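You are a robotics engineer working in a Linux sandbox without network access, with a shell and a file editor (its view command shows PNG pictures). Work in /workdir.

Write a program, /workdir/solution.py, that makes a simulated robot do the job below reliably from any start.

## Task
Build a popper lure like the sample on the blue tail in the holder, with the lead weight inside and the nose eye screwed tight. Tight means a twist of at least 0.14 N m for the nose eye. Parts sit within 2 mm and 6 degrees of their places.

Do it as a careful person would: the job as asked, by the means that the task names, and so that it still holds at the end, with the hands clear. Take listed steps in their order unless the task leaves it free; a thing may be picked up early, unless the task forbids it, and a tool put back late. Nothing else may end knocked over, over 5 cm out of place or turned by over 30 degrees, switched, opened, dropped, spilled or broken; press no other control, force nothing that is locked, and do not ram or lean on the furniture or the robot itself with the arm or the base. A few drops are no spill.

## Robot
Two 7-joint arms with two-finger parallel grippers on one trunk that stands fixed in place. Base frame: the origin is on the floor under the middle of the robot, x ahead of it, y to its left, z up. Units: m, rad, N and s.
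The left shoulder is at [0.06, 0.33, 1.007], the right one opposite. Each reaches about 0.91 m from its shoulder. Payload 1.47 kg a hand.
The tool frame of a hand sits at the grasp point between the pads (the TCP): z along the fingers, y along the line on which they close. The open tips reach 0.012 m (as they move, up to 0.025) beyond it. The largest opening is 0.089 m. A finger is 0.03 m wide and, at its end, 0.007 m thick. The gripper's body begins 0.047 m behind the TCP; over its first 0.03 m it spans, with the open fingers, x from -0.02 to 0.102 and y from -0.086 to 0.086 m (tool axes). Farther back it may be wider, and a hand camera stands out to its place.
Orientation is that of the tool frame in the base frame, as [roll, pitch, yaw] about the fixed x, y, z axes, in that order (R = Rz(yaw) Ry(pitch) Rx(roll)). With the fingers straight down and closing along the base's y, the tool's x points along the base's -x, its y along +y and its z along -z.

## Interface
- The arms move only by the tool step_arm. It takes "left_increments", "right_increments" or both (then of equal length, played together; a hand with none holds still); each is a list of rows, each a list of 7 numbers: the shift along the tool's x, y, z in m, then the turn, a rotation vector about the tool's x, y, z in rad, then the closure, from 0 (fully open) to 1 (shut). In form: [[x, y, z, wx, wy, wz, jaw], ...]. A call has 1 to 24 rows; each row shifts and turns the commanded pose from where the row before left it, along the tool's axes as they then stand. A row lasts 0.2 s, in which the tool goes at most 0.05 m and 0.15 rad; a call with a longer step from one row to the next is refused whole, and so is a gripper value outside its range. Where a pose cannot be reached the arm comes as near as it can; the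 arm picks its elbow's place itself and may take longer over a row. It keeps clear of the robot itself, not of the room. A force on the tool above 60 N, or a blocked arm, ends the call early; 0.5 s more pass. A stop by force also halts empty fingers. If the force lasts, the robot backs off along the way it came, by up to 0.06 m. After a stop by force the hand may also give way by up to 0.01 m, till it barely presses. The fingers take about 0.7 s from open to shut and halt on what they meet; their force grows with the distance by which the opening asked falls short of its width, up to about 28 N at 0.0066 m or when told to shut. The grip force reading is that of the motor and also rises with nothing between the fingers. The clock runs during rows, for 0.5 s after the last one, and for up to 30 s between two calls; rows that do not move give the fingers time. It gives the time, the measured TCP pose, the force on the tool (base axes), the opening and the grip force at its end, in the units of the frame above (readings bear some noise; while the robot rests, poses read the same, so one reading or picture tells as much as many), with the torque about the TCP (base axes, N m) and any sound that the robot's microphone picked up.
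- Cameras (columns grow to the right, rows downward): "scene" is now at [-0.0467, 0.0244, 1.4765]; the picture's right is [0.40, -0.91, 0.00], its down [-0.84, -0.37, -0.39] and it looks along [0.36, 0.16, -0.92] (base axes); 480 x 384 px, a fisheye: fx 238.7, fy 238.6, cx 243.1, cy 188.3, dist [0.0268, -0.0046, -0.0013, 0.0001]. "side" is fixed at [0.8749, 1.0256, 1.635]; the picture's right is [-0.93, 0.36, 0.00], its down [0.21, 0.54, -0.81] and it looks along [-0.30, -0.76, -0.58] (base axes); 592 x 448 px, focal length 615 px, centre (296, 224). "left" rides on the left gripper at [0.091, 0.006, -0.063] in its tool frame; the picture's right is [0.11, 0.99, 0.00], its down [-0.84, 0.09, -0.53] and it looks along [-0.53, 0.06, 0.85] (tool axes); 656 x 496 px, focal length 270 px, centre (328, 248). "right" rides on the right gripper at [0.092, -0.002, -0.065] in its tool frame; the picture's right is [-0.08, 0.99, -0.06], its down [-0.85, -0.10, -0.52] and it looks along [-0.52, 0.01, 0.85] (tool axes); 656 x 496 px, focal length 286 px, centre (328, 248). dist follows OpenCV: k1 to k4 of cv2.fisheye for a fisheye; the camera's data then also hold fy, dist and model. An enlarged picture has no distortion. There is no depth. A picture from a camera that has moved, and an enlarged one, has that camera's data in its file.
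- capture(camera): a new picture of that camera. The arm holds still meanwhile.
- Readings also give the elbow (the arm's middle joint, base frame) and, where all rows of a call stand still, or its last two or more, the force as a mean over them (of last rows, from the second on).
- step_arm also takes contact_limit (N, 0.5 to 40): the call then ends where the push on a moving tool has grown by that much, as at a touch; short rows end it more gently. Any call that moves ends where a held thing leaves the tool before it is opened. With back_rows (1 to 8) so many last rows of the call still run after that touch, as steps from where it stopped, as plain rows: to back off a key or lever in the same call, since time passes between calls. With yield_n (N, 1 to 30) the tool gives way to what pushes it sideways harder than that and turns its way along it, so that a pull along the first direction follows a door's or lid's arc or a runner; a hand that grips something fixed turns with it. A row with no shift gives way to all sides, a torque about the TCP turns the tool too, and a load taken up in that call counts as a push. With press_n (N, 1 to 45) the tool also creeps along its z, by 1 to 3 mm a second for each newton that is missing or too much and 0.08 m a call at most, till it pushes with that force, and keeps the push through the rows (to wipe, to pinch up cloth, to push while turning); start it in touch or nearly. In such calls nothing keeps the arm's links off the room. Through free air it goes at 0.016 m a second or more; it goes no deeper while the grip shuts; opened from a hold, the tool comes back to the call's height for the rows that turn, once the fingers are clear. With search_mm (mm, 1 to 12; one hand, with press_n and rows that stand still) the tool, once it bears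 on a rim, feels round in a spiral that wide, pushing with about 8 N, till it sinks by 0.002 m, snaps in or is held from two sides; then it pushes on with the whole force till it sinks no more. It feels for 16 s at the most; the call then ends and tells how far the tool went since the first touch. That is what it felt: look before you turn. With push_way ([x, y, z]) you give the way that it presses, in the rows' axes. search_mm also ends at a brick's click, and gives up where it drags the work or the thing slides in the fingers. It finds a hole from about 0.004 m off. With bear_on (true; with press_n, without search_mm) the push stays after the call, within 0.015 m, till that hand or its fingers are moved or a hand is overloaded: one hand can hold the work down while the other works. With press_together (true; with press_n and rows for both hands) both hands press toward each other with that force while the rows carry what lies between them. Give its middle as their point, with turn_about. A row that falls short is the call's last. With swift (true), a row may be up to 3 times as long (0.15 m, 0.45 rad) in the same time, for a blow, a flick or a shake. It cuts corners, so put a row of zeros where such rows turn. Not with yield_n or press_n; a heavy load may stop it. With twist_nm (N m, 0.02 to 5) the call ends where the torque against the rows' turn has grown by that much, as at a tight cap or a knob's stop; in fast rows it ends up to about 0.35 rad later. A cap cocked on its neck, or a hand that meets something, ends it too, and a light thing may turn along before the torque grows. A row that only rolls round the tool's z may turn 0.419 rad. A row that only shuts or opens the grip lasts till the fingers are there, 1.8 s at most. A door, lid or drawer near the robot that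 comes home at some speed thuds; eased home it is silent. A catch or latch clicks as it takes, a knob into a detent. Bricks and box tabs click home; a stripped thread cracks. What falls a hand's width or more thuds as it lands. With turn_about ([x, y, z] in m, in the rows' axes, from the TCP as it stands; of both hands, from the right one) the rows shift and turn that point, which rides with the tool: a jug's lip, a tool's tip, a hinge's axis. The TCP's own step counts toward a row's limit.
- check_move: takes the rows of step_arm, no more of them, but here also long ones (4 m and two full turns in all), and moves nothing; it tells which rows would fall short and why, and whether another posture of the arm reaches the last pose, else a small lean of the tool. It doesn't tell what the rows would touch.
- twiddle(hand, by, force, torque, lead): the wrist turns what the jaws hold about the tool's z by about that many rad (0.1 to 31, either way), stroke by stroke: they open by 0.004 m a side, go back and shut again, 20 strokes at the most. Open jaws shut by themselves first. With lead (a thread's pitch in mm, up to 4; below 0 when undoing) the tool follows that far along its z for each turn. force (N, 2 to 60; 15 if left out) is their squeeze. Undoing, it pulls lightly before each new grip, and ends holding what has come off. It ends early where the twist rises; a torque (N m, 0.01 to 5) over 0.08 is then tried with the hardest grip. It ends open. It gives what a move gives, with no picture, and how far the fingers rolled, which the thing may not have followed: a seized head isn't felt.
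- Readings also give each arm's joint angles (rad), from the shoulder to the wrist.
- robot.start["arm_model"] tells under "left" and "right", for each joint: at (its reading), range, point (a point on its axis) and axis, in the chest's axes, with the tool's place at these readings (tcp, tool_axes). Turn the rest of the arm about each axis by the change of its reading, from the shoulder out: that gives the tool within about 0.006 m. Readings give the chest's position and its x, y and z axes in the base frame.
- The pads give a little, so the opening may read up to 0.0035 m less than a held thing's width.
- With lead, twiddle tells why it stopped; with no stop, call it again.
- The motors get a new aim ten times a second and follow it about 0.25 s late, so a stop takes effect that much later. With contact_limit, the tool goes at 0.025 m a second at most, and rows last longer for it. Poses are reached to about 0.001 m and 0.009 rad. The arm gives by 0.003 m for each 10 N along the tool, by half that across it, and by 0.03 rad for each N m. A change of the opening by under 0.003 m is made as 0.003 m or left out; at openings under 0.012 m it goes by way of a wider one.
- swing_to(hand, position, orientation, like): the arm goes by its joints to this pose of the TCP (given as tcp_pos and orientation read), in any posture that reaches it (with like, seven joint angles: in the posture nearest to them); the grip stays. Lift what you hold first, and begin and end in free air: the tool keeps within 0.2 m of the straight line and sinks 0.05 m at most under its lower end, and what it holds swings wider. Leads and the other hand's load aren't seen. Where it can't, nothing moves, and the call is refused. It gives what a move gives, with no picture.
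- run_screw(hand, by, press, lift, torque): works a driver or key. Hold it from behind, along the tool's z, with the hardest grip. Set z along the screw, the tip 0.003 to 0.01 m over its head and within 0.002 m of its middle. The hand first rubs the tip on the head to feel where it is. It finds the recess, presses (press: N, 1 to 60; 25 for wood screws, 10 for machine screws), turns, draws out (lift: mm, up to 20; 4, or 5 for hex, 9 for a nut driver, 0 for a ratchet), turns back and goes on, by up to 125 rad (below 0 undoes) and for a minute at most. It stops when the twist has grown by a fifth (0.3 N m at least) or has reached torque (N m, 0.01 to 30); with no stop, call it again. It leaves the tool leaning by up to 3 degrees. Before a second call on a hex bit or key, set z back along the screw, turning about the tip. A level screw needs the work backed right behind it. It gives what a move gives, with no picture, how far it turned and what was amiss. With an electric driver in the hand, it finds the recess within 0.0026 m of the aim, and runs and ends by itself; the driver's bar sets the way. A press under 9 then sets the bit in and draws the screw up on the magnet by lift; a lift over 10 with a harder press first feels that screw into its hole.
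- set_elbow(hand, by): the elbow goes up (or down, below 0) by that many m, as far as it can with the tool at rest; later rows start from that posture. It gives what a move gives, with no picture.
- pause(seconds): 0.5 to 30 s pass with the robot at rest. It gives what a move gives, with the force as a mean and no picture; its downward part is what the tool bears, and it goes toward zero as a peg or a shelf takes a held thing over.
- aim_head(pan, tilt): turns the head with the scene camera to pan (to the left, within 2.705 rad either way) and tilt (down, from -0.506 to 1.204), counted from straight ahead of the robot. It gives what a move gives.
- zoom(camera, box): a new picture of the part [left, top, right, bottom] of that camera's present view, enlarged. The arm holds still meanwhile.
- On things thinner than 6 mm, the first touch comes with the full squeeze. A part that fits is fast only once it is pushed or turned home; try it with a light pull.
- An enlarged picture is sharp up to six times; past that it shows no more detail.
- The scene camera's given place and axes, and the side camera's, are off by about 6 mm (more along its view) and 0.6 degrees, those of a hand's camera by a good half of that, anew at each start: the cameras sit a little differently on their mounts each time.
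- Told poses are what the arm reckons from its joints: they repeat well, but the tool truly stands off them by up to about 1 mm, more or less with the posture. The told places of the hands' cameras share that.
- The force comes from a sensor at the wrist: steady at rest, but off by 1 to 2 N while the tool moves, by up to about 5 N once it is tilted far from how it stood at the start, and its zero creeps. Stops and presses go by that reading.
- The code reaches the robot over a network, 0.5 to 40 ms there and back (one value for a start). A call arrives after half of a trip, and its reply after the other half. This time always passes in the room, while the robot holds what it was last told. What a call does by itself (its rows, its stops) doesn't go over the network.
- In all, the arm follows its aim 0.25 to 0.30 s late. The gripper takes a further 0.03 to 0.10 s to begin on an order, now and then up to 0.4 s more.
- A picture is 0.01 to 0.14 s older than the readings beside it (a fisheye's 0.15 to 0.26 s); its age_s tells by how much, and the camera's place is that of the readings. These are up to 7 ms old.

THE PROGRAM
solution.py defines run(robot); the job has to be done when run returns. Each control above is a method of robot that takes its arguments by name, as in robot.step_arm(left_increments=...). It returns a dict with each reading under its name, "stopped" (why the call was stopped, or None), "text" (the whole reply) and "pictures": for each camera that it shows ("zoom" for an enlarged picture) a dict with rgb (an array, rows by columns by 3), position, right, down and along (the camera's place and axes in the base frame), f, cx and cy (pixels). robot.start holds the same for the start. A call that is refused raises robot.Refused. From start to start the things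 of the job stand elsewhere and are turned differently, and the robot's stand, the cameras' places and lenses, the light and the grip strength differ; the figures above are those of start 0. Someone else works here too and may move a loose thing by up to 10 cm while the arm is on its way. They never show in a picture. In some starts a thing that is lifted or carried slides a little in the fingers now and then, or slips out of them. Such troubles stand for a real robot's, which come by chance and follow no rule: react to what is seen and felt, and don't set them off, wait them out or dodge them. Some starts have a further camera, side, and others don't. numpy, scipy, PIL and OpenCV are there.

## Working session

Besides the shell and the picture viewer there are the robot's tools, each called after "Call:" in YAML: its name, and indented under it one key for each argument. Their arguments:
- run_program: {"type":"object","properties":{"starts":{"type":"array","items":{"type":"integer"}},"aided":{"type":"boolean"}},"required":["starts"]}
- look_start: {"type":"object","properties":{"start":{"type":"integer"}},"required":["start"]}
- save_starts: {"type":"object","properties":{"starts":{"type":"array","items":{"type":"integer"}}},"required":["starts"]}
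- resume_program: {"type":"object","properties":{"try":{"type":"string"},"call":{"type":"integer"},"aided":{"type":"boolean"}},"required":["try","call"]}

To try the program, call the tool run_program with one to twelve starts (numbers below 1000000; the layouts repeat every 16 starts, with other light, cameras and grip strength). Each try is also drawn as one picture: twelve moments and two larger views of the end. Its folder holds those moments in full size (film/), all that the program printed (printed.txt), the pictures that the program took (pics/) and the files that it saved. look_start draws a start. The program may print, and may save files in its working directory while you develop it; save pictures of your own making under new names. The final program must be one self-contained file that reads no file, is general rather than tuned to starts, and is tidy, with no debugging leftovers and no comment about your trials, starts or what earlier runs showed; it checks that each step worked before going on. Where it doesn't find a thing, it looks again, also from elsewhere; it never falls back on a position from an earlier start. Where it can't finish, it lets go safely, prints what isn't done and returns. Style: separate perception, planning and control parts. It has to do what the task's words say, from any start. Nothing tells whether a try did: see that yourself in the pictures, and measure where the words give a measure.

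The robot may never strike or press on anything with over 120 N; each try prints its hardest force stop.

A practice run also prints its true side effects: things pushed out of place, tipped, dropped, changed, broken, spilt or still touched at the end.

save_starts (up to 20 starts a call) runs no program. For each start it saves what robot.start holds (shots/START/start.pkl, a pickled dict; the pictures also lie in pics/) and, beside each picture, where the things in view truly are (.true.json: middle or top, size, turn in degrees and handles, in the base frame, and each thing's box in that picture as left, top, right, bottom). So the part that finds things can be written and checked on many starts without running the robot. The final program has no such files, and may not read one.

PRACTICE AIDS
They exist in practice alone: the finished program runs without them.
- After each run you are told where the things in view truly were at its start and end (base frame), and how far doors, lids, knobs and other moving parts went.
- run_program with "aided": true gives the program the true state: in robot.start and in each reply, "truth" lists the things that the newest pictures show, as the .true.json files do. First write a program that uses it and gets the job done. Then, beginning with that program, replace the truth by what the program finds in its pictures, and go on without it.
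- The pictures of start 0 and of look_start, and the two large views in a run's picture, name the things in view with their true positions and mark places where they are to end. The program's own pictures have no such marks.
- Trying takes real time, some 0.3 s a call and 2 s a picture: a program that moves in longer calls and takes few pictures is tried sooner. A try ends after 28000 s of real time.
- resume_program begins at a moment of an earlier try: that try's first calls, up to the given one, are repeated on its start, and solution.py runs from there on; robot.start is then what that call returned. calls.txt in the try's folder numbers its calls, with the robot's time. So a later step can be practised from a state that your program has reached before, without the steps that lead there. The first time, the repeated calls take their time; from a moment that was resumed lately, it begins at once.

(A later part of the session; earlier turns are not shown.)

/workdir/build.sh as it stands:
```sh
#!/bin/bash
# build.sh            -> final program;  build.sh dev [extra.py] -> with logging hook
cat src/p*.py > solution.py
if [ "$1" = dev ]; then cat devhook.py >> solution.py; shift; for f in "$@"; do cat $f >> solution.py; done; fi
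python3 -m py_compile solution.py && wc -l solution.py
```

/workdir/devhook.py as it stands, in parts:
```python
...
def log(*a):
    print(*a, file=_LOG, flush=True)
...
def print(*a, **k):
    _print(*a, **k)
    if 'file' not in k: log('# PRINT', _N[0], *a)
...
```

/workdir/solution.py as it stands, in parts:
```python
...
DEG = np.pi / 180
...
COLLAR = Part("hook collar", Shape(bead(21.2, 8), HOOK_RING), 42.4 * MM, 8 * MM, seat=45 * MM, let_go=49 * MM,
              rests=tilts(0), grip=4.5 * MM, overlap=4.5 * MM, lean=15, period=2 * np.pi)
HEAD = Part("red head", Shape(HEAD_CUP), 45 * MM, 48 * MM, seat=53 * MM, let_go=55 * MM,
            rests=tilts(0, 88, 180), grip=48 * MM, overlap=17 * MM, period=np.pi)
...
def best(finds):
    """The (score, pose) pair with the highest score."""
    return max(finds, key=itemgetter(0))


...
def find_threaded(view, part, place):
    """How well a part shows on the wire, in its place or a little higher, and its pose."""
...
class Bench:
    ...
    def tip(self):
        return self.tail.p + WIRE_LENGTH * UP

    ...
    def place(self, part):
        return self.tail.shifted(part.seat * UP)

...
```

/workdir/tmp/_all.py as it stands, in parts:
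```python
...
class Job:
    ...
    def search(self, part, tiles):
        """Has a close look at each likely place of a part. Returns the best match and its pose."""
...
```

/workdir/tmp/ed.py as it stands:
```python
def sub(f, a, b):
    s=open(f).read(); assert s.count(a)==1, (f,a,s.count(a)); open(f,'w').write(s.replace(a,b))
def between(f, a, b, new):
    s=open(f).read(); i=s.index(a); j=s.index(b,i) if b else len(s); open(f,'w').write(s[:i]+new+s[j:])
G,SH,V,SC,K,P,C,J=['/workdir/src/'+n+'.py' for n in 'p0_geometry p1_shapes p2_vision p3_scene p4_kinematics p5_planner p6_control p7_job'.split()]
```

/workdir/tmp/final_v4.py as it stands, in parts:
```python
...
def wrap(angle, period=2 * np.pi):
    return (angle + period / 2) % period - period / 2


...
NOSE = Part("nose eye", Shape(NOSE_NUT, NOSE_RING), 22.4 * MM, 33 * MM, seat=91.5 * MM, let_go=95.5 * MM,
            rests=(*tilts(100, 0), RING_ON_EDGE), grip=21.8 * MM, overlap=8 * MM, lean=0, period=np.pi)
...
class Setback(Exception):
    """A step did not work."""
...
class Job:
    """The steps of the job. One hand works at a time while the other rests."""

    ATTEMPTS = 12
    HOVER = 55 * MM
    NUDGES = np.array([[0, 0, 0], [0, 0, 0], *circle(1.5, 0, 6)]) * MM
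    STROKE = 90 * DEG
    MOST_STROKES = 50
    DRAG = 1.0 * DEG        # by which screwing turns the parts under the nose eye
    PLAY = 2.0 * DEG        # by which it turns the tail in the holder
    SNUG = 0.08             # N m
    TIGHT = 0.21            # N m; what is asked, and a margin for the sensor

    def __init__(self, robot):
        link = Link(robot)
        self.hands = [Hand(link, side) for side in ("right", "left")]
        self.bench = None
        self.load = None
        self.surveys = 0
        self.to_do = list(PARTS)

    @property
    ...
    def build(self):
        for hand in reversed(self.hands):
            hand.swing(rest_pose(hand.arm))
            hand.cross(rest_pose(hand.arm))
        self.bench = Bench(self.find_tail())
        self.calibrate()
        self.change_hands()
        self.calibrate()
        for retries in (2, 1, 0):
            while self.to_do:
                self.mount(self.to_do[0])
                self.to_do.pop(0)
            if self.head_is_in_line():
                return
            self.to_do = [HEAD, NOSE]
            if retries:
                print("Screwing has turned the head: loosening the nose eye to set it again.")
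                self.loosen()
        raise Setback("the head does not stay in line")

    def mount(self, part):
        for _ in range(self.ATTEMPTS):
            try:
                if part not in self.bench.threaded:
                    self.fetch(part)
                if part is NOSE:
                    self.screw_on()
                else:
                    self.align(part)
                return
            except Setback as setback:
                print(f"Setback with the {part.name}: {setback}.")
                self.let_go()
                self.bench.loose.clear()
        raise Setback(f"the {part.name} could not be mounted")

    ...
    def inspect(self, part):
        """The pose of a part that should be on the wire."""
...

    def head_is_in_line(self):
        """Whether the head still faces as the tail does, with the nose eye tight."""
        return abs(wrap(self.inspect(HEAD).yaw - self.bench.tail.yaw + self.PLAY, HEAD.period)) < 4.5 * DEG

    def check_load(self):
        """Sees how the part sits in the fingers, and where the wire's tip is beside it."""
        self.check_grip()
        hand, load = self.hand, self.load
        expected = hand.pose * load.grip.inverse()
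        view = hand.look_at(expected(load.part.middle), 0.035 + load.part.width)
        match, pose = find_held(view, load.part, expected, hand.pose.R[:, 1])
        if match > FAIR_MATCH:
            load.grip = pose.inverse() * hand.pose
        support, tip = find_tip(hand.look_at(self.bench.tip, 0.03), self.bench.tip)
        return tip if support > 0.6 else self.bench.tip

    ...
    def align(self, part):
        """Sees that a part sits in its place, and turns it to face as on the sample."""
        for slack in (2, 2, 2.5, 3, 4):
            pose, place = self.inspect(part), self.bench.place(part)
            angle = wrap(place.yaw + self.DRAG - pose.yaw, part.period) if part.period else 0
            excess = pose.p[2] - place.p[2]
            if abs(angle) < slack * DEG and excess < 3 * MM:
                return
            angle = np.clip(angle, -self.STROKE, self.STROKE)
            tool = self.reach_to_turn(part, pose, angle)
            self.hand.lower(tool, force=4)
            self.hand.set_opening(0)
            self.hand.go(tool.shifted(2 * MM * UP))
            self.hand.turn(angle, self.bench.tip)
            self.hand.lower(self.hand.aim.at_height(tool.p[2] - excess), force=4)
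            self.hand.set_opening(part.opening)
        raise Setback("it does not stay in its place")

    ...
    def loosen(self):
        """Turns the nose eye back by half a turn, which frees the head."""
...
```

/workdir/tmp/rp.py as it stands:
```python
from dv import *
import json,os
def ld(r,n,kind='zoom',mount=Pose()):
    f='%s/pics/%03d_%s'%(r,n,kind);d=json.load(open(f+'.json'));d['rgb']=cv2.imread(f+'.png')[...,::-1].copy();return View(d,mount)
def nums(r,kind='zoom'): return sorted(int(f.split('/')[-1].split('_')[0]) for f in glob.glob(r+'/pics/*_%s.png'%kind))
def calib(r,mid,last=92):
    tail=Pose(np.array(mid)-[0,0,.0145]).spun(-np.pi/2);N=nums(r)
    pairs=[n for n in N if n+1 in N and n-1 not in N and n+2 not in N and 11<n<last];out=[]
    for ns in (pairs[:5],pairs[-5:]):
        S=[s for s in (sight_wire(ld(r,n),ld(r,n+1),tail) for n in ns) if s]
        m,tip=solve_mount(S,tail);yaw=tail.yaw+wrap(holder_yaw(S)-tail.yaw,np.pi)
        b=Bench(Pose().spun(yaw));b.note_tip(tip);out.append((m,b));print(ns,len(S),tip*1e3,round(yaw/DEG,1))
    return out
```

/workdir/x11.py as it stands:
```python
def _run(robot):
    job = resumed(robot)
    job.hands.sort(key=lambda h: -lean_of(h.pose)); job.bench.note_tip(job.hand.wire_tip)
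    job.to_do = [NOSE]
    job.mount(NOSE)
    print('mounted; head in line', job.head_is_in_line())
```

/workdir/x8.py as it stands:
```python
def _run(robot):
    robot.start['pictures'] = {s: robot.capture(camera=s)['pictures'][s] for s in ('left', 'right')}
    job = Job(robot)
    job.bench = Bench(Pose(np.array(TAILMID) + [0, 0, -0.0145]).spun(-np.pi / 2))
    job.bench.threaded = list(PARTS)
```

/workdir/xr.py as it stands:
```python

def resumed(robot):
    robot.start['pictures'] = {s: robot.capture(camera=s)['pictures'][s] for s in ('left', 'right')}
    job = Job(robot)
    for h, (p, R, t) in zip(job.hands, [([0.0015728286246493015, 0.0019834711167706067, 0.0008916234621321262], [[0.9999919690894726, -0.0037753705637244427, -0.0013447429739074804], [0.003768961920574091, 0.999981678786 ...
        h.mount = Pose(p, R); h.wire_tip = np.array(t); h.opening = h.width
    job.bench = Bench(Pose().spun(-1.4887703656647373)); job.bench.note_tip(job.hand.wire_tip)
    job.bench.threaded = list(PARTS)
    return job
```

```bash
cd /workdir; grep -v "^   J" runs/040_start230/log.txt | sed -n '9,42p' | cut -c1-200; grep -A1 -E "^(13|14|15|16|17|18|19) " runs/040_start230/log.txt | grep "   J" | cut -c1-80; export PYTHONPATH=$PYTHONPATH:.:tmp; python3 - <<'E'
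import glob,re
for r in sorted(glob.glob('runs/02[568]_*'))+sorted(glob.glob('runs/03[58]_*')):
    try:L=[l for l in open(r+'/log.txt') if not l.startswith('   J')]
    except: continue
    w=[];s=''
    for l in L:
        m=re.search(r' w([\d.]+) g ([\d.-]+)',l)
        if m and float(m[2])>10: w.append(float(m[1]))
        if 'STROKE' in l: s+='E' if w[-1]>15 else 'f';w=[]
    rep=sum(a==b for a,b in zip(s[:-3],s[1:-2]))
    if rep: print(r[5:],len(s),rep,s)
E
```

```text
8 t422.6 step_ l 5 rows [  22.5    9.5   -1.5    0.  -645.8    0. ]  -> p [ 528.    50.7 1071.7] F [0.2, -0.9, 1.0] T [0.11, 0.12, 0.07] w88.8 g 0.0  
9 t423.8 step_ l 3 rows [  80.5   -0.2   56.4  148.8    0.  -212.5]  -> p [ 626.    59.3 1072. ] F [0.2, 0.1, 0.3] T [0.0, 0.09, -0.01] w88.8 g 0.1  
10 t425.1 step_ l 1 rows [-4.1  0.   5.9  0.  17.5  0. ]  -> p [ 626.2   59.1 1065.2] F [0.7, 0.1, 0.6] T [-0.02, 0.15, 0.01] w34.0 g 0.1  
11 t426.1 step_ l 2 rows [ -14.7   -0.6   20.3 -102.6    0.   141.2]  -> p [ 626.    59.4 1040.3] F [0.0, -1.2, 1.3] T [0.14, 0.13, 0.09] w34.0 g 0.2  
12 t427.9 step_ l 6 rows [-17.6   0.   24.3   0.    0.    0. ] {'contact_limit': 4} -> p [ 626.6   59.9 1010.1] F [0.4, -0.6, 0.5] T [0.09, 0.1, 0.04] w34.0 g 0.1  
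# 12 lower => 0.000 0.0s
13 t429.0 step_ l 2 rows [0. 0. 0. 0. 0. 0.]  -> p [ 626.5   60.  1009.9] F [0.3, -0.7, 0.7] T [0.1, 0.12, 0.06] w22.4 g 27.4  
14 t431.8 step_ l 14 rows [   0.1   -4.2    0.1 -820.7    0.  1129.6] {'twist_nm': 0.16} -> p [ 626.8   61.3 1009.8] F [-1.0, -1.9, 0.6] T [0.19, -0.04, 0.14] w22.4 g 27.4 stopped in row 8 (left hand)
15 t432.6 step_ l 1 rows [  0.   -0.2   0.  -41.1   0.4  56.4]  -> p [ 626.8   61.5 1009.8] F [-0.5, -2.3, 0.8] T [0.32, -0.05, 0.2] w22.4 g 27.8  
16 t433.4 step_ l 1 rows [  0.    0.2   0.   30.8  -0.3 -42.3]  -> p [ 626.7   61.4 1009.8] F [-1.3, -2.0, 0.7] T [0.27, -0.07, 0.2] w22.4 g 28.2  
17 t434.5 step_ l 2 rows [0. 0. 0. 0. 0. 0.]  -> p [ 626.7   61.3 1009.8] F [-1.5, -2.1, 0.7] T [0.3, -0.12, 0.21] w34.7 g 0.0  
# 17 STROKE => -0.011 0.0s
18 t435.7 step_ l 3 rows [ 0.2 -0.7 -0.2 -8.5 -1.7  1.3]  -> p [ 626.8   62.2 1010.3] F [-1.2, -2.3, 0.5] T [0.31, -0.12, 0.22] w34.7 g 0.1  
19 t436.9 step_ l 2 rows [0. 0. 0. 0. 0. 0.]  -> p [ 626.9   62.2 1010.2] F [-0.8, -2.2, 0.8] T [0.31, -0.04, 0.18] w22.4 g 28.0  
20 t440.2 step_ l 8 rows [   0.1   -2.2    0.  -416.9    0.   573.9] {'twist_nm': 0.16} -> p [ 629.4   63.1 1010. ] F [-2.1, -2.4, 1.1] T [0.35, -0.19, 0.19] w22.4 g 27.4  
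21 t441.0 step_ l 1 rows [  0.    0.2   0.   30.8   0.  -42.4]  -> p [ 629.1   63.1 1010. ] F [-1.9, -2.6, 0.6] T [0.38, -0.23, 0.2] w22.4 g 27.6  
22 t442.2 step_ l 2 rows [0. 0. 0. 0. 0. 0.]  -> p [ 629.1   63.1 1010.1] F [-1.8, -3.0, 0.5] T [0.41, -0.21, 0.2] w34.7 g 0.0  
# 22 STROKE => -0.010 0.0s
23 t445.6 step_ l 14 rows [    0.2     4.8     0.4   925.      0.  -1273.2]  -> p [ 627.1   59.1 1009.6] F [1.0, 0.1, 0.7] T [-0.02, 0.18, 0.01] w34.7 g 0.1  
24 t446.9 step_ l 2 rows [0. 0. 0. 0. 0. 0.]  -> p [ 627.1   59.1 1009.7] F [1.0, -0.1, 1.0] T [0.02, 0.2, 0.03] w4.3 g 26.2  
25 t449.2 step_ l 17 rows [   0.2   -5.     0.1 -955.8    0.  1315.6] {'twist_nm': 0.16} -> p [ 627.    61.7 1009.5] F [-0.9, -1.5, 1.0] T [0.17, -0.01, 0.12] w4.3 g 26.3 stopped in row 7 (left hand):
26 t450.0 step_ l 1 rows [  0.   -0.2   0.  -41.2  -0.1  56.3]  -> p [ 627.2   61.8 1009.5] F [-0.7, -1.7, 1.5] T [0.23, 0.05, 0.16] w4.3 g 25.7  
27 t450.8 step_ l 1 rows [  0.    0.2   0.   30.9   0.1 -42.2]  -> p [ 627.2   61.6 1009.5] F [-0.5, -1.9, 0.8] T [0.24, 0.04, 0.15] w4.3 g 26.1  
28 t451.9 step_ l 2 rows [0. 0. 0. 0. 0. 0.]  -> p [ 627.3   61.4 1009.5] F [-0.9, -1.5, 0.7] T [0.2, -0.05, 0.12] w34.0 g 0.0  
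# 28 STROKE => 0.041 0.0s
29 t453.1 step_ l 3 rows [ 0.2  0.7 -0.2  0.1 -3.7  2. ]  -> p [ 626.2   61.1 1009.9] F [-1.2, -1.5, 1.4] T [0.24, -0.02, 0.15] w34.0 g 0.0  
30 t454.5 step_ l 2 rows [0. 0. 0. 0. 0. 0.]  -> p [ 626.7   60.  1009.6] F [-1.1, -1.4, 1.0] T [0.17, -0.01, 0.12] w4.3 g 26.4  
31 t458.2 step_ l 10 rows [   0.1   -3.1    0.1 -583.9    0.   803.7] {'twist_nm': 0.16} -> p [ 628.5   62.7 1009.6] F [-1.6, -2.8, 0.8] T [0.31, -0.23, 0.2] w4.3 g 25.9  
32 t459.8 step_ l 1 rows [  0.    0.2   0.   30.8   0.  -42.4]  -> p [ 628.8   62.5 1009.6] F [-1.9, -2.3, 1.0] T [0.49, -0.14, 0.19] w4.3 g 26.2  
33 t461.1 step_ l 2 rows [0. 0. 0. 0. 0. 0.]  -> p [ 628.8   61.4 1009.4] F [-1.5, -2.7, 0.7] T [0.38, -0.17, 0.18] w34.0 g 0.0  
# 33 STROKE => 0.023 0.0s
34 t464.5 step_ l 14 rows [    0.2     4.8     0.3   919.2     0.  -1265.1]  -> p [ 627.    58.1 1009.9] F [0.8, 0.1, 1.0] T [-0.03, 0.19, 0.01] w34.0 g 0.2  
35 t465.9 step_ l 2 rows [0. 0. 0. 0. 0. 0.]  -> p [ 627.    58.2 1009.9] F [0.5, 0.2, 0.8] T [-0.05, 0.14, -0.01] w22.4 g 27.9  
36 t468.6 step_ l 17 rows [   0.2   -5.     0.2 -950.     0.  1307.5] {'twist_nm': 0.16} -> p [ 626.1   59.5 1009.8] F [-1.1, -1.6, 1.0] T [0.21, -0.03, 0.13] w22.4 g 28.0 stopped in row 8 (left hand)
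   J [ 0.69  0.19 -0.18  1.89 -0.57  0.6   1.  ] E [ 148.  270. 1285.] 
   J [ 0.37  0.14  0.07  2.01  0.19  0.37 -0.3 ] E [ 146.  293. 1290.] 
   J [ 0.33  0.14  0.1   2.    0.29  0.39 -0.45] E [ 147.  294. 1289.] 
   J [ 0.35  0.14  0.08  2.01  0.22  0.38 -0.35] E [ 146.  294. 1290.] 
   J [ 0.35  0.14  0.08  2.01  0.22  0.38 -0.35] E [ 146.  294. 1290.] 
   J [ 0.35  0.14  0.08  2.01  0.22  0.38 -0.35] E [ 146.  294. 1290.] 
   J [ 0.35  0.14  0.08  2.    0.23  0.39 -0.35] E [ 146.  294. 1290.] 
025_start155 29 3 EfEfEfEfEfEfEffEfffEfEfEfEfEf
025_start161 28 3 fEfEfEffEfEfEfEfffEfEfEfEfEf
025_start164 27 1 EfEfEfEfEfEfEfEfEfEfEfEffff
028_start182 27 1 EfEfEfEfEfEfEfEfEfEffEfEfEf
```

```bash
cd /workdir; echo "TAILMID=[.62,-.065,.884]" > tmp/tm.py; ./build.sh dev tmp/tm.py x8.py
```

```text
1784 solution.py
```

Call:
resume_program:
  try: "039_start228"
  call: 571

```text
start 228: the program ran to its end; ended at 892 s after 9 calls; force stops 0; side effects: none; picture: runs/041_start228/film.png
truly, at the start (base frame, m): lead weight middle [0.526, 0.161, 0.806], turned 103.0 degrees; white lure body middle [0.637, -0.129, 0.819], turned 49.0 degrees; silver hook collar middle [0.574, 0.039, 0.8], turned 10.0 degrees; red lure head middle [0.514, -0.177, 0.82], turned -52.0 degrees; nose eye middle [0.584, 0.092, 0.801], turned -167.0 degrees; blue lure tail middle [0.62, -0.065, 0.884], turned -93.0 degrees
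truly, at the end (base frame, m): lead weight middle [0.62, -0.064, 0.868], turned 72.0 degrees; white lure body middle [0.62, -0.064, 0.892], turned 19.0 degrees; silver hook collar middle [0.619, -0.069, 0.918], turned -97.0 degrees; red lure head middle [0.62, -0.064, 0.946], turned 80.0 degrees; nose eye middle [0.62, -0.065, 0.978], turned 49.0 degrees; blue lure tail middle [0.62, -0.065, 0.884], turned -95.0 degrees; lure sample middle [0.724, -0.056, 0.821], turned -90.0 degrees; tackle drawer middle [0.64, 0.056, 0.677], slid to 0.0284 (shut 0.0, open 0.32); blue tub lid middle [0.852, 0.064, 0.853], turned -75.0 degrees; white rinse tub middle [0.852, 0.064, 0.826], turned -75.0 degrees; measuring jug middle [0.911, -0.17, 0.869], turned 130.0 degrees
truly, parts that move: tackle drawer slides from 0 (shut) to 320 (open) mm: 28.4 at the start, 28.4 to 28.4 on the way, 28.4 at the end; tool drawer slides from 0 (shut) to 320 (open) mm: 50.1 at the start, 50.1 to 50.1 on the way, 50.1 at the end
```

```bash
cd /workdir && cp tmp/final_v4.py solution.py; export PYTHONPATH=$PYTHONPATH:.:tmp OMP_NUM_THREADS=1; cat > tmp/q22.py <<'E'
from rp import *
r='runs/039_start228';C=calib(r,[.62,-.065,.884]);ims=[]
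for n in [n for n in nums(r) if n>150]:
    v=ld(r,n)
    if abs(v.camera.p[2]-C[0][1].tip[2]-.07)>.012: continue
    for part in (COLLAR,HEAD):
        s,p=best(find_threaded(ld(r,n,mount=m),part,b.place(part)) for m,b in C)
        if s>.55: print(n,part.name,'%.2f'%s,'yaw %.1f'%(p.yaw/DEG))
E
python3 tmp/q22.py
```

```text
[14, 21, 28, 35, 43] 5 [619.89 -65.02 969.47] -94.0
[56, 64, 72, 79, 86] 5 [620.66 -64.38 969.94] -93.6
191 hook collar 0.59 yaw -9.1
210 hook collar 0.60 yaw -87.5
230 hook collar 0.63 yaw -97.6
249 hook collar 0.65 yaw -90.8
267 hook collar 0.64 yaw -94.8
294 red head 0.71 yaw 13.7
313 red head 0.71 yaw 85.8
341 red head 0.59 yaw -177.8
564 red head 0.58 yaw -178.0
588 red head 0.58 yaw -178.1
615 red head 0.57 yaw 162.6
621 red head 0.69 yaw 78.4
```

```bash
cd /workdir && export PYTHONPATH=$PYTHONPATH:.:tmp OMP_NUM_THREADS=1 && python3 - <<'E'
from ed import *
between(J,"        for retries in (2, 1, 0):","    def mount(self",'''        self.assemble()

    def assemble(self):
        """Mounts the parts in their order. If screwing drags the head out of line, sets it again."""
        for retries, slack in ((2, 3.5), (1, 4), (0, 5)):
            while self.to_do:
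                self.mount(self.to_do[0])
                self.to_do.pop(0)
            skew = self.head_skew()
            if abs(skew) < slack * DEG:
                return
            self.to_do = [HEAD, NOSE]
            if retries:
                print("Screwing has turned the head: loosening the nose eye to set it again.")
                self.drag -= np.clip(skew / 2, -3 * DEG, 3 * DEG)
                self.loosen()
        raise Setback("the head does not stay in line")

''')
sub(J,"    DRAG = 1.0 * DEG        # by which screwing turns the parts under the nose eye\n    PLAY = 2.0 * DEG        # by which it turns the tail in the holder\n","    PLAY = 2.0 * DEG        # by which screwing turns the tail in the holder\n")
sub(J,"        self.surveys = 0\n","        self.surveys = 0\n        self.drag = 1.0 * DEG   # by which screwing is expected to turn the parts under the nose eye\n")
sub(J,"self.DRAG","self.drag")
between(J,"    def head_is_in_line(self):","    def check_load",'''    def head_skew(self):
        """By how much the head is turned against the tail, with the nose eye tight."""
        return wrap(self.inspect(HEAD).yaw - self.bench.tail.yaw + self.PLAY, HEAD.period)

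''')
E
python3 mkres2.py runs/039_start228 .62 -.065 .884 92; cat > x12.py <<'E'
def _run(robot):
    job = resumed(robot)
    job.to_do = []
    job.assemble(); print('done, drag', job.drag / DEG)
E
./build.sh dev xr.py x12.py
```

```text
[14, 21, 28, 35, 43] 5 [ 2.82 -2.87 -4.96] [619.89 -65.02 969.47] -94.03609199418459
[56, 64, 72, 79, 86] 5 [ 2.65 -1.71 -4.53] [620.66 -64.38 969.94] -93.58606754793077
1797 solution.py
```

Call:
resume_program:
  try: "039_start228"
  call: 571

```text
start 228: the program ran to its end; ended at 1072 s after 140 calls; force stops 0; side effects: none; picture: runs/042_start228/film.png
truly, at the start (base frame, m): lead weight middle [0.526, 0.161, 0.806], turned 103.0 degrees; white lure body middle [0.637, -0.129, 0.819], turned 49.0 degrees; silver hook collar middle [0.574, 0.039, 0.8], turned 10.0 degrees; red lure head middle [0.514, -0.177, 0.82], turned -52.0 degrees; nose eye middle [0.584, 0.092, 0.801], turned -167.0 degrees; blue lure tail middle [0.62, -0.065, 0.884], turned -93.0 degrees
truly, at the end (base frame, m): white lure body middle [0.62, -0.064, 0.892], turned 18.0 degrees; silver hook collar middle [0.619, -0.069, 0.918], turned -97.0 degrees; red lure head middle [0.62, -0.065, 0.946], turned 84.0 degrees; nose eye middle [0.62, -0.065, 0.978], turned 46.0 degrees; blue lure tail middle [0.62, -0.065, 0.884], turned -96.0 degrees; lure sample middle [0.724, -0.056, 0.821], turned -90.0 degrees; tackle drawer middle [0.64, 0.056, 0.677], slid to 0.0284 (shut 0.0, open 0.32); blue tub lid middle [0.852, 0.064, 0.853], turned -75.0 degrees; white rinse tub middle [0.852, 0.064, 0.826], turned -75.0 degrees; measuring jug middle [0.911, -0.17, 0.869], turned 130.0 degrees
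truly, parts that move: tackle drawer slides from 0 (shut) to 320 (open) mm: 28.4 at the start, 28.4 to 28.4 on the way, 28.4 at the end
Screwing has turned the head: loosening the nose eye to set it again.
done, drag 3.172148696697258
```

```bash
cd /workdir && cp tmp/final_v4.py solution.py; R=$(ls -d runs/*_start228 | tail -1); grep -E "find_threaded|PRINT|STROKE|# [0-9]+ lower" $R/log.txt | sed -E 's/P\(\[[^]]*\] yaw[-0-9.]* tilt0.0\) =>/=>/' | cut -c1-150
```

```text
# 6 find_threaded v6 red head => [0.687, P([620.1 -64.3 921.9] yaw80.1 tilt0.0)] 0.2s
# PRINT 6 Screwing has turned the head: loosening the nose eye to set it again.
# 12 find_threaded v12 nose eye => [0.674, P([620.8 -64.9 960.5] yaw48.5 tilt0.3)] 0.3s
# 18 lower => 0.000 0.0s
# 28 find_threaded v28 nose eye => [0.712, P([620.6 -64.9 960.6] yaw-62.0 tilt0.2)] 0.3s
# 34 lower => 0.000 0.0s
# 44 find_threaded v44 red head => [0.687, P([620.  -64.3 922.1] yaw84.1 tilt0.0)] 0.2s
# 50 lower => 0.000 0.0s
# 54 lower => 0.000 0.0s
# 62 find_threaded v62 red head => [0.700, P([620.4 -65.1 922.2] yaw88.3 tilt0.0)] 0.2s
# 68 find_threaded v68 nose eye => [0.660, P([620.5 -64.9 960.8] yaw27.2 tilt0.2)] 0.3s
# 74 lower => 0.000 0.0s
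# 78 STROKE => 0.001 0.0s
# 84 STROKE => 0.050 0.0s
# 90 STROKE => -0.011 0.0s
# 95 STROKE => 0.109 0.0s
# 102 find_threaded v102 nose eye => [0.682, P([620.8 -65.4 960.8] yaw70.8 tilt0.3)] 0.3s
# 108 lower => 0.000 0.0s
# 119 STROKE => 0.271 0.0s
# 125 find_threaded v125 nose eye => [0.675, P([620.7 -64.9 960.7] yaw45.9 tilt0.3)] 0.3s
# 131 find_threaded v131 red head => [0.694, P([620.4 -64.9 922. ] yaw84.1 tilt0.0)] 0.2s
# PRINT 131 done, drag 3.172148696697258
```

```bash
cd /workdir && export PYTHONPATH=$PYTHONPATH:.:tmp OMP_NUM_THREADS=1 && ./build.sh && python3 tmp/lint.py | cut -c1-120 && grep -n "head_is_in_line\|DRAG" solution.py mock.py; timeout 300 python3 mock.py 0 13 | tail -4; cp solution.py tmp/final_v5.py; rm -rf tmp/src_v5; cp -r src tmp/src_v5
```

```text
1697 solution.py
longest 119 trailing 0
['print("Screwing has turned the head: loosening the nose eye to set it again.")', 'print(f"Setback with the {part.name}
The lure is built and its nose eye is tight.
0 431 calls 674 s; cpu 11 (-0.44, 40) (0.123, 15, 'right') [1.0, 1.0]
The lure is built and its nose eye is tight.
13 432 calls 716 s; cpu 11 (-0.44, 40) (0.126, 63, 'left') [1.0, 1.0]
```

Call:
run_program:
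  starts: [236,237,238,239,240,241,242,243,244,245,246,247]

```text
start 236: the program ran to its end; ended at 788 s after 506 calls; force stops 0; side effects: none; picture: runs/043_start236/film.png
truly, at the start (base frame, m): lead weight middle [0.724, -0.093, 0.814], turned -70.0 degrees; white lure body middle [0.593, 0.181, 0.827], turned 93.0 degrees; silver hook collar middle [0.654, 0.281, 0.808], turned 172.0 degrees; red lure head middle [0.607, 0.125, 0.828], turned 87.0 degrees; nose eye middle [0.613, -0.028, 0.809], turned 25.0 degrees; blue lure tail middle [0.666, 0.033, 0.893], turned -88.0 degrees
truly, at the end (base frame, m): lead weight middle [0.666, 0.032, 0.876], turned -57.0 degrees; white lure body middle [0.666, 0.032, 0.9], turned 76.0 degrees; silver hook collar middle [0.666, 0.028, 0.926], turned -90.0 degrees; red lure head middle [0.666, 0.032, 0.954], turned 88.0 degrees; nose eye middle [0.666, 0.033, 0.986], turned -23.0 degrees
truly, parts that move: tackle drawer slides from 0 (shut) to 320 (open) mm: 59.6 at the start, 59.6 to 59.6 on the way, 59.6 at the end; drive head switch turns from 0 (shut) to 48 (open) degrees: -0 at the start, -0 to -0 on the way, -0 at the end; tool drawer slides from 0 (shut) to 320 (open) mm: 0 at the start, 0 to 0 on the way, 0 at the end
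Setback with the white body: it is no longer where it was.
The lure is built and its nose eye is tight.

start 237: the program ran to its end; ended at 818 s after 374 calls; force stops 0; side effects: none; picture: runs/043_start237/film.png
truly, at the start (base frame, m): lead weight middle [0.687, -0.042, 0.814], turned -144.0 degrees; white lure body middle [0.626, -0.002, 0.827], turned 104.0 degrees; silver hook collar middle [0.717, 0.19, 0.808], turned -22.0 degrees; red lure head middle [0.649, 0.121, 0.828], turned -30.0 degrees; nose eye middle [0.689, -0.116, 0.809], turned -3.0 degrees
truly, at the end (base frame, m): lead weight middle [0.733, 0.019, 0.876], turned -167.0 degrees; white lure body middle [0.733, 0.02, 0.9], turned 99.0 degrees; silver hook collar middle [0.732, 0.015, 0.926], turned -95.0 degrees; red lure head middle [0.733, 0.02, 0.954], turned -96.0 degrees; nose eye middle [0.66, -0.09, 0.809], turned 170.0 degrees
truly, parts that move: tackle drawer slides from 0 (shut) to 320 (open) mm: 30.7 at the start, 30.7 to 30.7 on the way, 30.7 at the end
Setback with the hook collar: it slipped out of the fingers.
Setback with the nose eye: it slipped out of the fingers.
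Setback with the nose eye: no grip on it leads to the wire.
Setback with the nose eye: no grip on it leads to the wire.
Setback with the nose eye: no grip on it leads to the wire.
Setback with the nose eye: no grip on it leads to the wire.
Setback with the nose eye: no grip on it leads to the wire.
Setback with the nose eye: no grip on it leads to the wire.
Setback with the nose eye: no grip on it leads to the wire.
Setback with the nose eye: no grip on it leads to the wire.
Setback with the nose eye: no grip on it leads to the wire.
Setback with the nose eye: no grip on it leads to the wire.
Setback with the nose eye: no grip on it leads to the wire.
Stopped: the nose eye could not be mounted.
Not mounted: nose eye

start 238: the program ran to its end; ended at 882 s after 591 calls; force stops 0; side effects: none; picture: runs/043_start238/film.png
truly, at the start (base frame, m): lead weight middle [0.577, 0.06, 0.809], turned -135.0 degrees; white lure body middle [0.508, 0.065, 0.821], turned 50.0 degrees; silver hook collar middle [0.601, -0.043, 0.803], turned 126.0 degrees; red lure head middle [0.603, 0.159, 0.823], turned 43.0 degrees; nose eye middle [0.543, 0.244, 0.804], turned 51.0 degrees; blue lure tail middle [0.631, 0.057, 0.887], turned -93.0 degrees
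truly, at the end (base frame, m): lead weight middle [0.631, 0.056, 0.871], turned -87.0 degrees; white lure body middle [0.63, 0.056, 0.894], turned 71.0 degrees; silver hook collar middle [0.63, 0.052, 0.921], turned -96.0 degrees; red lure head middle [0.631, 0.057, 0.949], turned 85.0 degrees; nose eye middle [0.631, 0.057, 0.98], turned -159.0 degrees
truly, parts that move: tackle drawer slides from 0 (shut) to 320 (open) mm: 25.3 at the start, 25.3 to 25.3 on the way, 25.3 at the end; tool drawer slides from 0 (shut) to 320 (open) mm: 35.6 at the start, 35.6 to 35.6 on the way, 35.6 at the end
Setback with the lead weight: it slipped out of the fingers.
Setback with the lead weight: no grip on it leads to the wire.
Setback with the lead weight: it slipped out of the fingers.
Setback with the nose eye: it slipped out of the fingers.
The lure is built and its nose eye is tight.

start 239: the program ran to its end; ended at 799 s after 480 calls; force stops 0; side effects: none; picture: runs/043_start239/film.png
truly, at the start (base frame, m): lead weight middle [0.57, 0.191, 0.809], turned 31.0 degrees; white lure body middle [0.689, 0.153, 0.822], turned -166.0 degrees; silver hook collar middle [0.653, 0.032, 0.803], turned 125.0 degrees; red lure head middle [0.731, 0.278, 0.823], turned 141.0 degrees; nose eye middle [0.626, 0.143, 0.804], turned 156.0 degrees; blue lure tail middle [0.688, 0.092, 0.887], turned -85.0 degrees
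truly, at the end (base frame, m): lead weight middle [0.689, 0.092, 0.871], turned 15.0 degrees; white lure body middle [0.688, 0.091, 0.895], turned -135.0 degrees; silver hook collar middle [0.689, 0.087, 0.921], turned -87.0 degrees; red lure head middle [0.689, 0.092, 0.949], turned 93.0 degrees; nose eye middle [0.689, 0.092, 0.981], turned 35.0 degrees
truly, parts that move: tackle drawer slides from 0 (shut) to 320 (open) mm: 0 at the start, 0 to 0 on the way, 0 at the end; tool drawer slides from 0 (shut) to 320 (open) mm: 0 at the start, 0 to 0 on the way, 0 at the end
The lure is built and its nose eye is tight.

start 240: the program ran to its end; ended at 714 s after 442 calls; force stops 0; side effects: none; picture: runs/043_start240/film.png
truly, at the start (base frame, m): lead weight middle [0.562, 0.246, 0.812], turned -33.0 degrees; white lure body middle [0.62, 0.04, 0.825], turned 171.0 degrees; silver hook collar middle [0.639, 0.351, 0.806], turned 175.0 degrees; red lure head middle [0.732, 0.314, 0.826], turned -65.0 degrees; nose eye middle [0.632, 0.176, 0.807], turned 55.0 degrees
truly, at the end (base frame, m): lead weight middle [0.684, 0.125, 0.874], turned -34.0 degrees; white lure body middle [0.684, 0.125, 0.898], turned 179.0 degrees; silver hook collar middle [0.684, 0.121, 0.924], turned -90.0 degrees; red lure head middle [0.684, 0.126, 0.952], turned -91.0 degrees; nose eye middle [0.684, 0.125, 0.983], turned -10.0 degrees
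truly, parts that move: tackle drawer slides from 0 (shut) to 320 (open) mm: 45.3 at the start, 45.3 to 45.3 on the way, 45.3 at the end; degreaser bottle trigger turns from 0 (shut) to 20 (open) degrees: -0 at the start, -0 to -0 on the way, -0 at the end; tool drawer slides from 0 (shut) to 320 (open) mm: 0 at the start, 0 to 0 on the way, 0 at the end
The lure is built and its nose eye is tight.

start 241: the program ran to its end; ended at 681 s after 413 calls; force stops 0; side effects: none; picture: runs/043_start241/film.png
truly, at the start (base frame, m): lead weight middle [0.703, 0.148, 0.803], turned -109.0 degrees; white lure body middle [0.637, 0.184, 0.816], turned -162.0 degrees; silver hook collar middle [0.621, 0.088, 0.797], turned -102.0 degrees; red lure head middle [0.59, -0.01, 0.817], turned -119.0 degrees; nose eye middle [0.571, -0.084, 0.798], turned 79.0 degrees; blue lure tail middle [0.697, 0.042, 0.881], turned -89.0 degrees
truly, at the end (base frame, m): lead weight middle [0.697, 0.041, 0.865], turned -113.0 degrees; white lure body middle [0.697, 0.041, 0.889], turned 156.0 degrees; silver hook collar middle [0.696, 0.037, 0.915], turned -92.0 degrees; red lure head middle [0.696, 0.042, 0.943], turned -91.0 degrees; nose eye middle [0.697, 0.042, 0.975], turned 26.0 degrees
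truly, parts that move: tackle drawer slides from 0 (shut) to 320 (open) mm: 0 at the start, 0 to 0 on the way, 0 at the end
The lure is built and its nose eye is tight.

start 242: the program ran to its end; ended at 718 s after 458 calls; force stops 0; side effects: none; picture: runs/043_start242/film.png
truly, at the start (base frame, m): lead weight middle [0.713, 0.147, 0.811], turned 79.0 degrees; white lure body middle [0.581, -0.16, 0.824], turned 137.0 degrees; silver hook collar middle [0.672, 0.086, 0.805], turned -172.0 degrees; red lure head middle [0.655, -0.154, 0.825], turned -21.0 degrees; nose eye middle [0.575, 0.045, 0.806], turned -31.0 degrees; blue lure tail middle [0.686, -0.022, 0.889], turned -88.0 degrees
truly, at the end (base frame, m): lead weight middle [0.687, -0.022, 0.873], turned 65.0 degrees; white lure body middle [0.686, -0.021, 0.897], turned 121.0 degrees; silver hook collar middle [0.686, -0.026, 0.923], turned -91.0 degrees; red lure head middle [0.686, -0.021, 0.951], turned -91.0 degrees; nose eye middle [0.686, -0.022, 0.983], turned -29.0 degrees
truly, parts that move: tackle drawer slides from 0 (shut) to 320 (open) mm: 0 at the start, 0 to 0 on the way, 0 at the end; degreaser bottle trigger turns from 0 (shut) to 20 (open) degrees: -0 at the start, -0 to -0 on the way, -0 at the end
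The lure is built and its nose eye is tight.

start 243: the program ran to its end; ended at 1002 s after 636 calls; force stops 0; side effects: none; picture: runs/043_start243/film.png
truly, at the start (base frame, m): lead weight middle [0.511, 0.235, 0.811], turned 0.0 degrees; white lure body middle [0.537, 0.082, 0.824], turned -58.0 degrees; silver hook collar middle [0.612, 0.156, 0.805], turned 178.0 degrees; red lure head middle [0.593, 0.268, 0.825], turned -13.0 degrees; nose eye middle [0.544, -0.077, 0.806], turned 40.0 degrees; blue lure tail middle [0.639, 0.073, 0.889], turned -88.0 degrees; lure sample middle [0.727, 0.086, 0.826], turned -78.0 degrees; measuring jug middle [0.864, 0.023, 0.874], turned 101.0 degrees
truly, at the end (base frame, m): lead weight middle [0.639, 0.072, 0.873], turned -13.0 degrees; white lure body middle [0.639, 0.073, 0.897], turned 3.0 degrees; silver hook collar middle [0.639, 0.068, 0.923], turned -90.0 degrees; red lure head middle [0.639, 0.073, 0.951], turned -90.0 degrees; nose eye middle [0.639, 0.072, 0.983], turned 40.0 degrees
truly, parts that move: tackle drawer slides from 0 (shut) to 320 (open) mm: 39.8 at the start, 39.8 to 39.8 on the way, 39.8 at the end; drive head switch turns from 0 (shut) to 48 (open) degrees: -0 at the start, -0 to -0 on the way, -0 at the end; tool drawer slides from 0 (shut) to 320 (open) mm: 0 at the start, 0 to 0 on the way, 0 at the end
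Setback with the hook collar: it is no longer where it was.
Screwing has turned the head: loosening the nose eye to set it again.
The lure is built and its nose eye is tight.

start 244: the program ran to its end; ended at 768 s after 485 calls; force stops 0; side effects: none; picture: runs/043_start244/film.png
truly, at the start (base frame, m): lead weight middle [0.526, 0.161, 0.806], turned 103.0 degrees; white lure body middle [0.637, -0.129, 0.819], turned 49.0 degrees; silver hook collar middle [0.574, 0.039, 0.8], turned 10.0 degrees; red lure head middle [0.514, -0.177, 0.82], turned -52.0 degrees; nose eye middle [0.584, 0.092, 0.801], turned -167.0 degrees; blue lure tail middle [0.62, -0.065, 0.884], turned -93.0 degrees; lure sample middle [0.724, -0.056, 0.821], turned -90.0 degrees
truly, at the end (base frame, m): lead weight middle [0.62, -0.065, 0.868], turned 76.0 degrees; white lure body middle [0.62, -0.065, 0.892], turned -76.0 degrees; silver hook collar middle [0.619, -0.07, 0.918], turned -97.0 degrees; red lure head middle [0.62, -0.065, 0.946], turned 85.0 degrees; nose eye middle [0.62, -0.065, 0.978], turned 45.0 degrees
truly, parts that move: tackle drawer slides from 0 (shut) to 320 (open) mm: 28.4 at the start, 28.4 to 28.4 on the way, 28.4 at the end; tool drawer slides from 0 (shut) to 320 (open) mm: 50.1 at the start, 50.1 to 50.1 on the way, 50.1 at the end
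The lure is built and its nose eye is tight.

start 245: the program ran to its end; ended at 889 s after 561 calls; force stops 0; side effects: none; picture: runs/043_start245/film.png
truly, at the start (base frame, m): lead weight middle [0.514, 0.032, 0.801], turned -34.0 degrees; white lure body middle [0.506, 0.135, 0.814], turned -46.0 degrees; silver hook collar middle [0.623, 0.262, 0.795], turned 102.0 degrees; red lure head middle [0.553, 0.215, 0.815], turned -38.0 degrees; nose eye middle [0.643, -0.049, 0.796], turned 76.0 degrees; blue lure tail middle [0.619, 0.081, 0.879], turned -83.0 degrees; lure sample middle [0.718, 0.094, 0.816], turned -80.0 degrees
truly, at the end (base frame, m): lead weight middle [0.62, 0.08, 0.863], turned 143.0 degrees; white lure body middle [0.619, 0.08, 0.887], turned -11.0 degrees; silver hook collar middle [0.62, 0.076, 0.913], turned -87.0 degrees; red lure head middle [0.62, 0.081, 0.941], turned -86.0 degrees; nose eye middle [0.619, 0.081, 0.972], turned -7.0 degrees
truly, parts that move: tackle drawer slides from 0 (shut) to 320 (open) mm: 0 at the start, 0 to 0 on the way, 0 at the end; degreaser bottle trigger turns from 0 (shut) to 20 (open) degrees: -0 at the start, -0 to -0 on the way, -0 at the end; tool drawer slides from 0 (shut) to 320 (open) mm: 0 at the start, 0 to 0 on the way, 0 at the end
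Setback with the lead weight: it slipped out of the fingers.
Setback with the white body: it is no longer where it was.
Setback with the nose eye: it slipped out of the fingers.
Setback with the nose eye: it slipped out of the fingers.
The lure is built and its nose eye is tight.

start 246: the program ran to its end; ended at 731 s after 471 calls; force stops 0; side effects: none; picture: runs/043_start246/film.png
truly, at the start (base frame, m): lead weight middle [0.519, 0.081, 0.809], turned 120.0 degrees; white lure body middle [0.529, -0.015, 0.822], turned 11.0 degrees; silver hook collar middle [0.528, 0.207, 0.803], turned 84.0 degrees; red lure head middle [0.66, 0.254, 0.823], turned 2.0 degrees; nose eye middle [0.546, 0.044, 0.804], turned -153.0 degrees; blue lure tail middle [0.629, 0.06, 0.887], turned -86.0 degrees
truly, at the end (base frame, m): lead weight middle [0.629, 0.06, 0.871], turned 125.0 degrees; white lure body middle [0.629, 0.06, 0.895], turned -1.0 degrees; silver hook collar middle [0.63, 0.055, 0.921], turned -88.0 degrees; red lure head middle [0.63, 0.061, 0.949], turned -86.0 degrees; nose eye middle [0.63, 0.06, 0.981], turned 55.0 degrees
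truly, parts that move: tackle drawer slides from 0 (shut) to 320 (open) mm: 0 at the start, 0 to 0 on the way, 0 at the end; tool drawer slides from 0 (shut) to 320 (open) mm: 35 at the start, 35 to 35 on the way, 35 at the end
Setback with the hook collar: it is no longer where it was.
Setback with the nose eye: it slipped out of the fingers.
The lure is built and its nose eye is tight.

start 247: the program ran to its end; ended at 737 s after 472 calls; force stops 0; side effects: none; picture: runs/043_start247/film.png
truly, at the start (base frame, m): lead weight middle [0.58, 0.038, 0.802], turned -28.0 degrees; white lure body middle [0.637, -0.052, 0.814], turned -128.0 degrees; silver hook collar middle [0.571, 0.172, 0.796], turned -111.0 degrees; red lure head middle [0.636, 0.207, 0.816], turned 88.0 degrees; nose eye middle [0.535, 0.041, 0.797], turned -156.0 degrees; blue lure tail middle [0.652, 0.072, 0.88], turned -89.0 degrees
truly, at the end (base frame, m): lead weight middle [0.652, 0.072, 0.864], turned -32.0 degrees; white lure body middle [0.652, 0.072, 0.887], turned -55.0 degrees; silver hook collar middle [0.652, 0.067, 0.914], turned -91.0 degrees; red lure head middle [0.652, 0.072, 0.942], turned 89.0 degrees; nose eye middle [0.652, 0.072, 0.973], turned 65.0 degrees
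truly, parts that move: tackle drawer slides from 0 (shut) to 320 (open) mm: 0 at the start, 0 to 0 on the way, 0 at the end
Setback with the lead weight: it is no longer where it was.
The lure is built and its nose eye is tight.
```

Call:
save_starts:
  starts: [237]

```text
shots/237: start.pkl, pics/000_scene.true.json, pics/000_right.true.json, pics/000_left.true.json, pics/000_side.true.json
```

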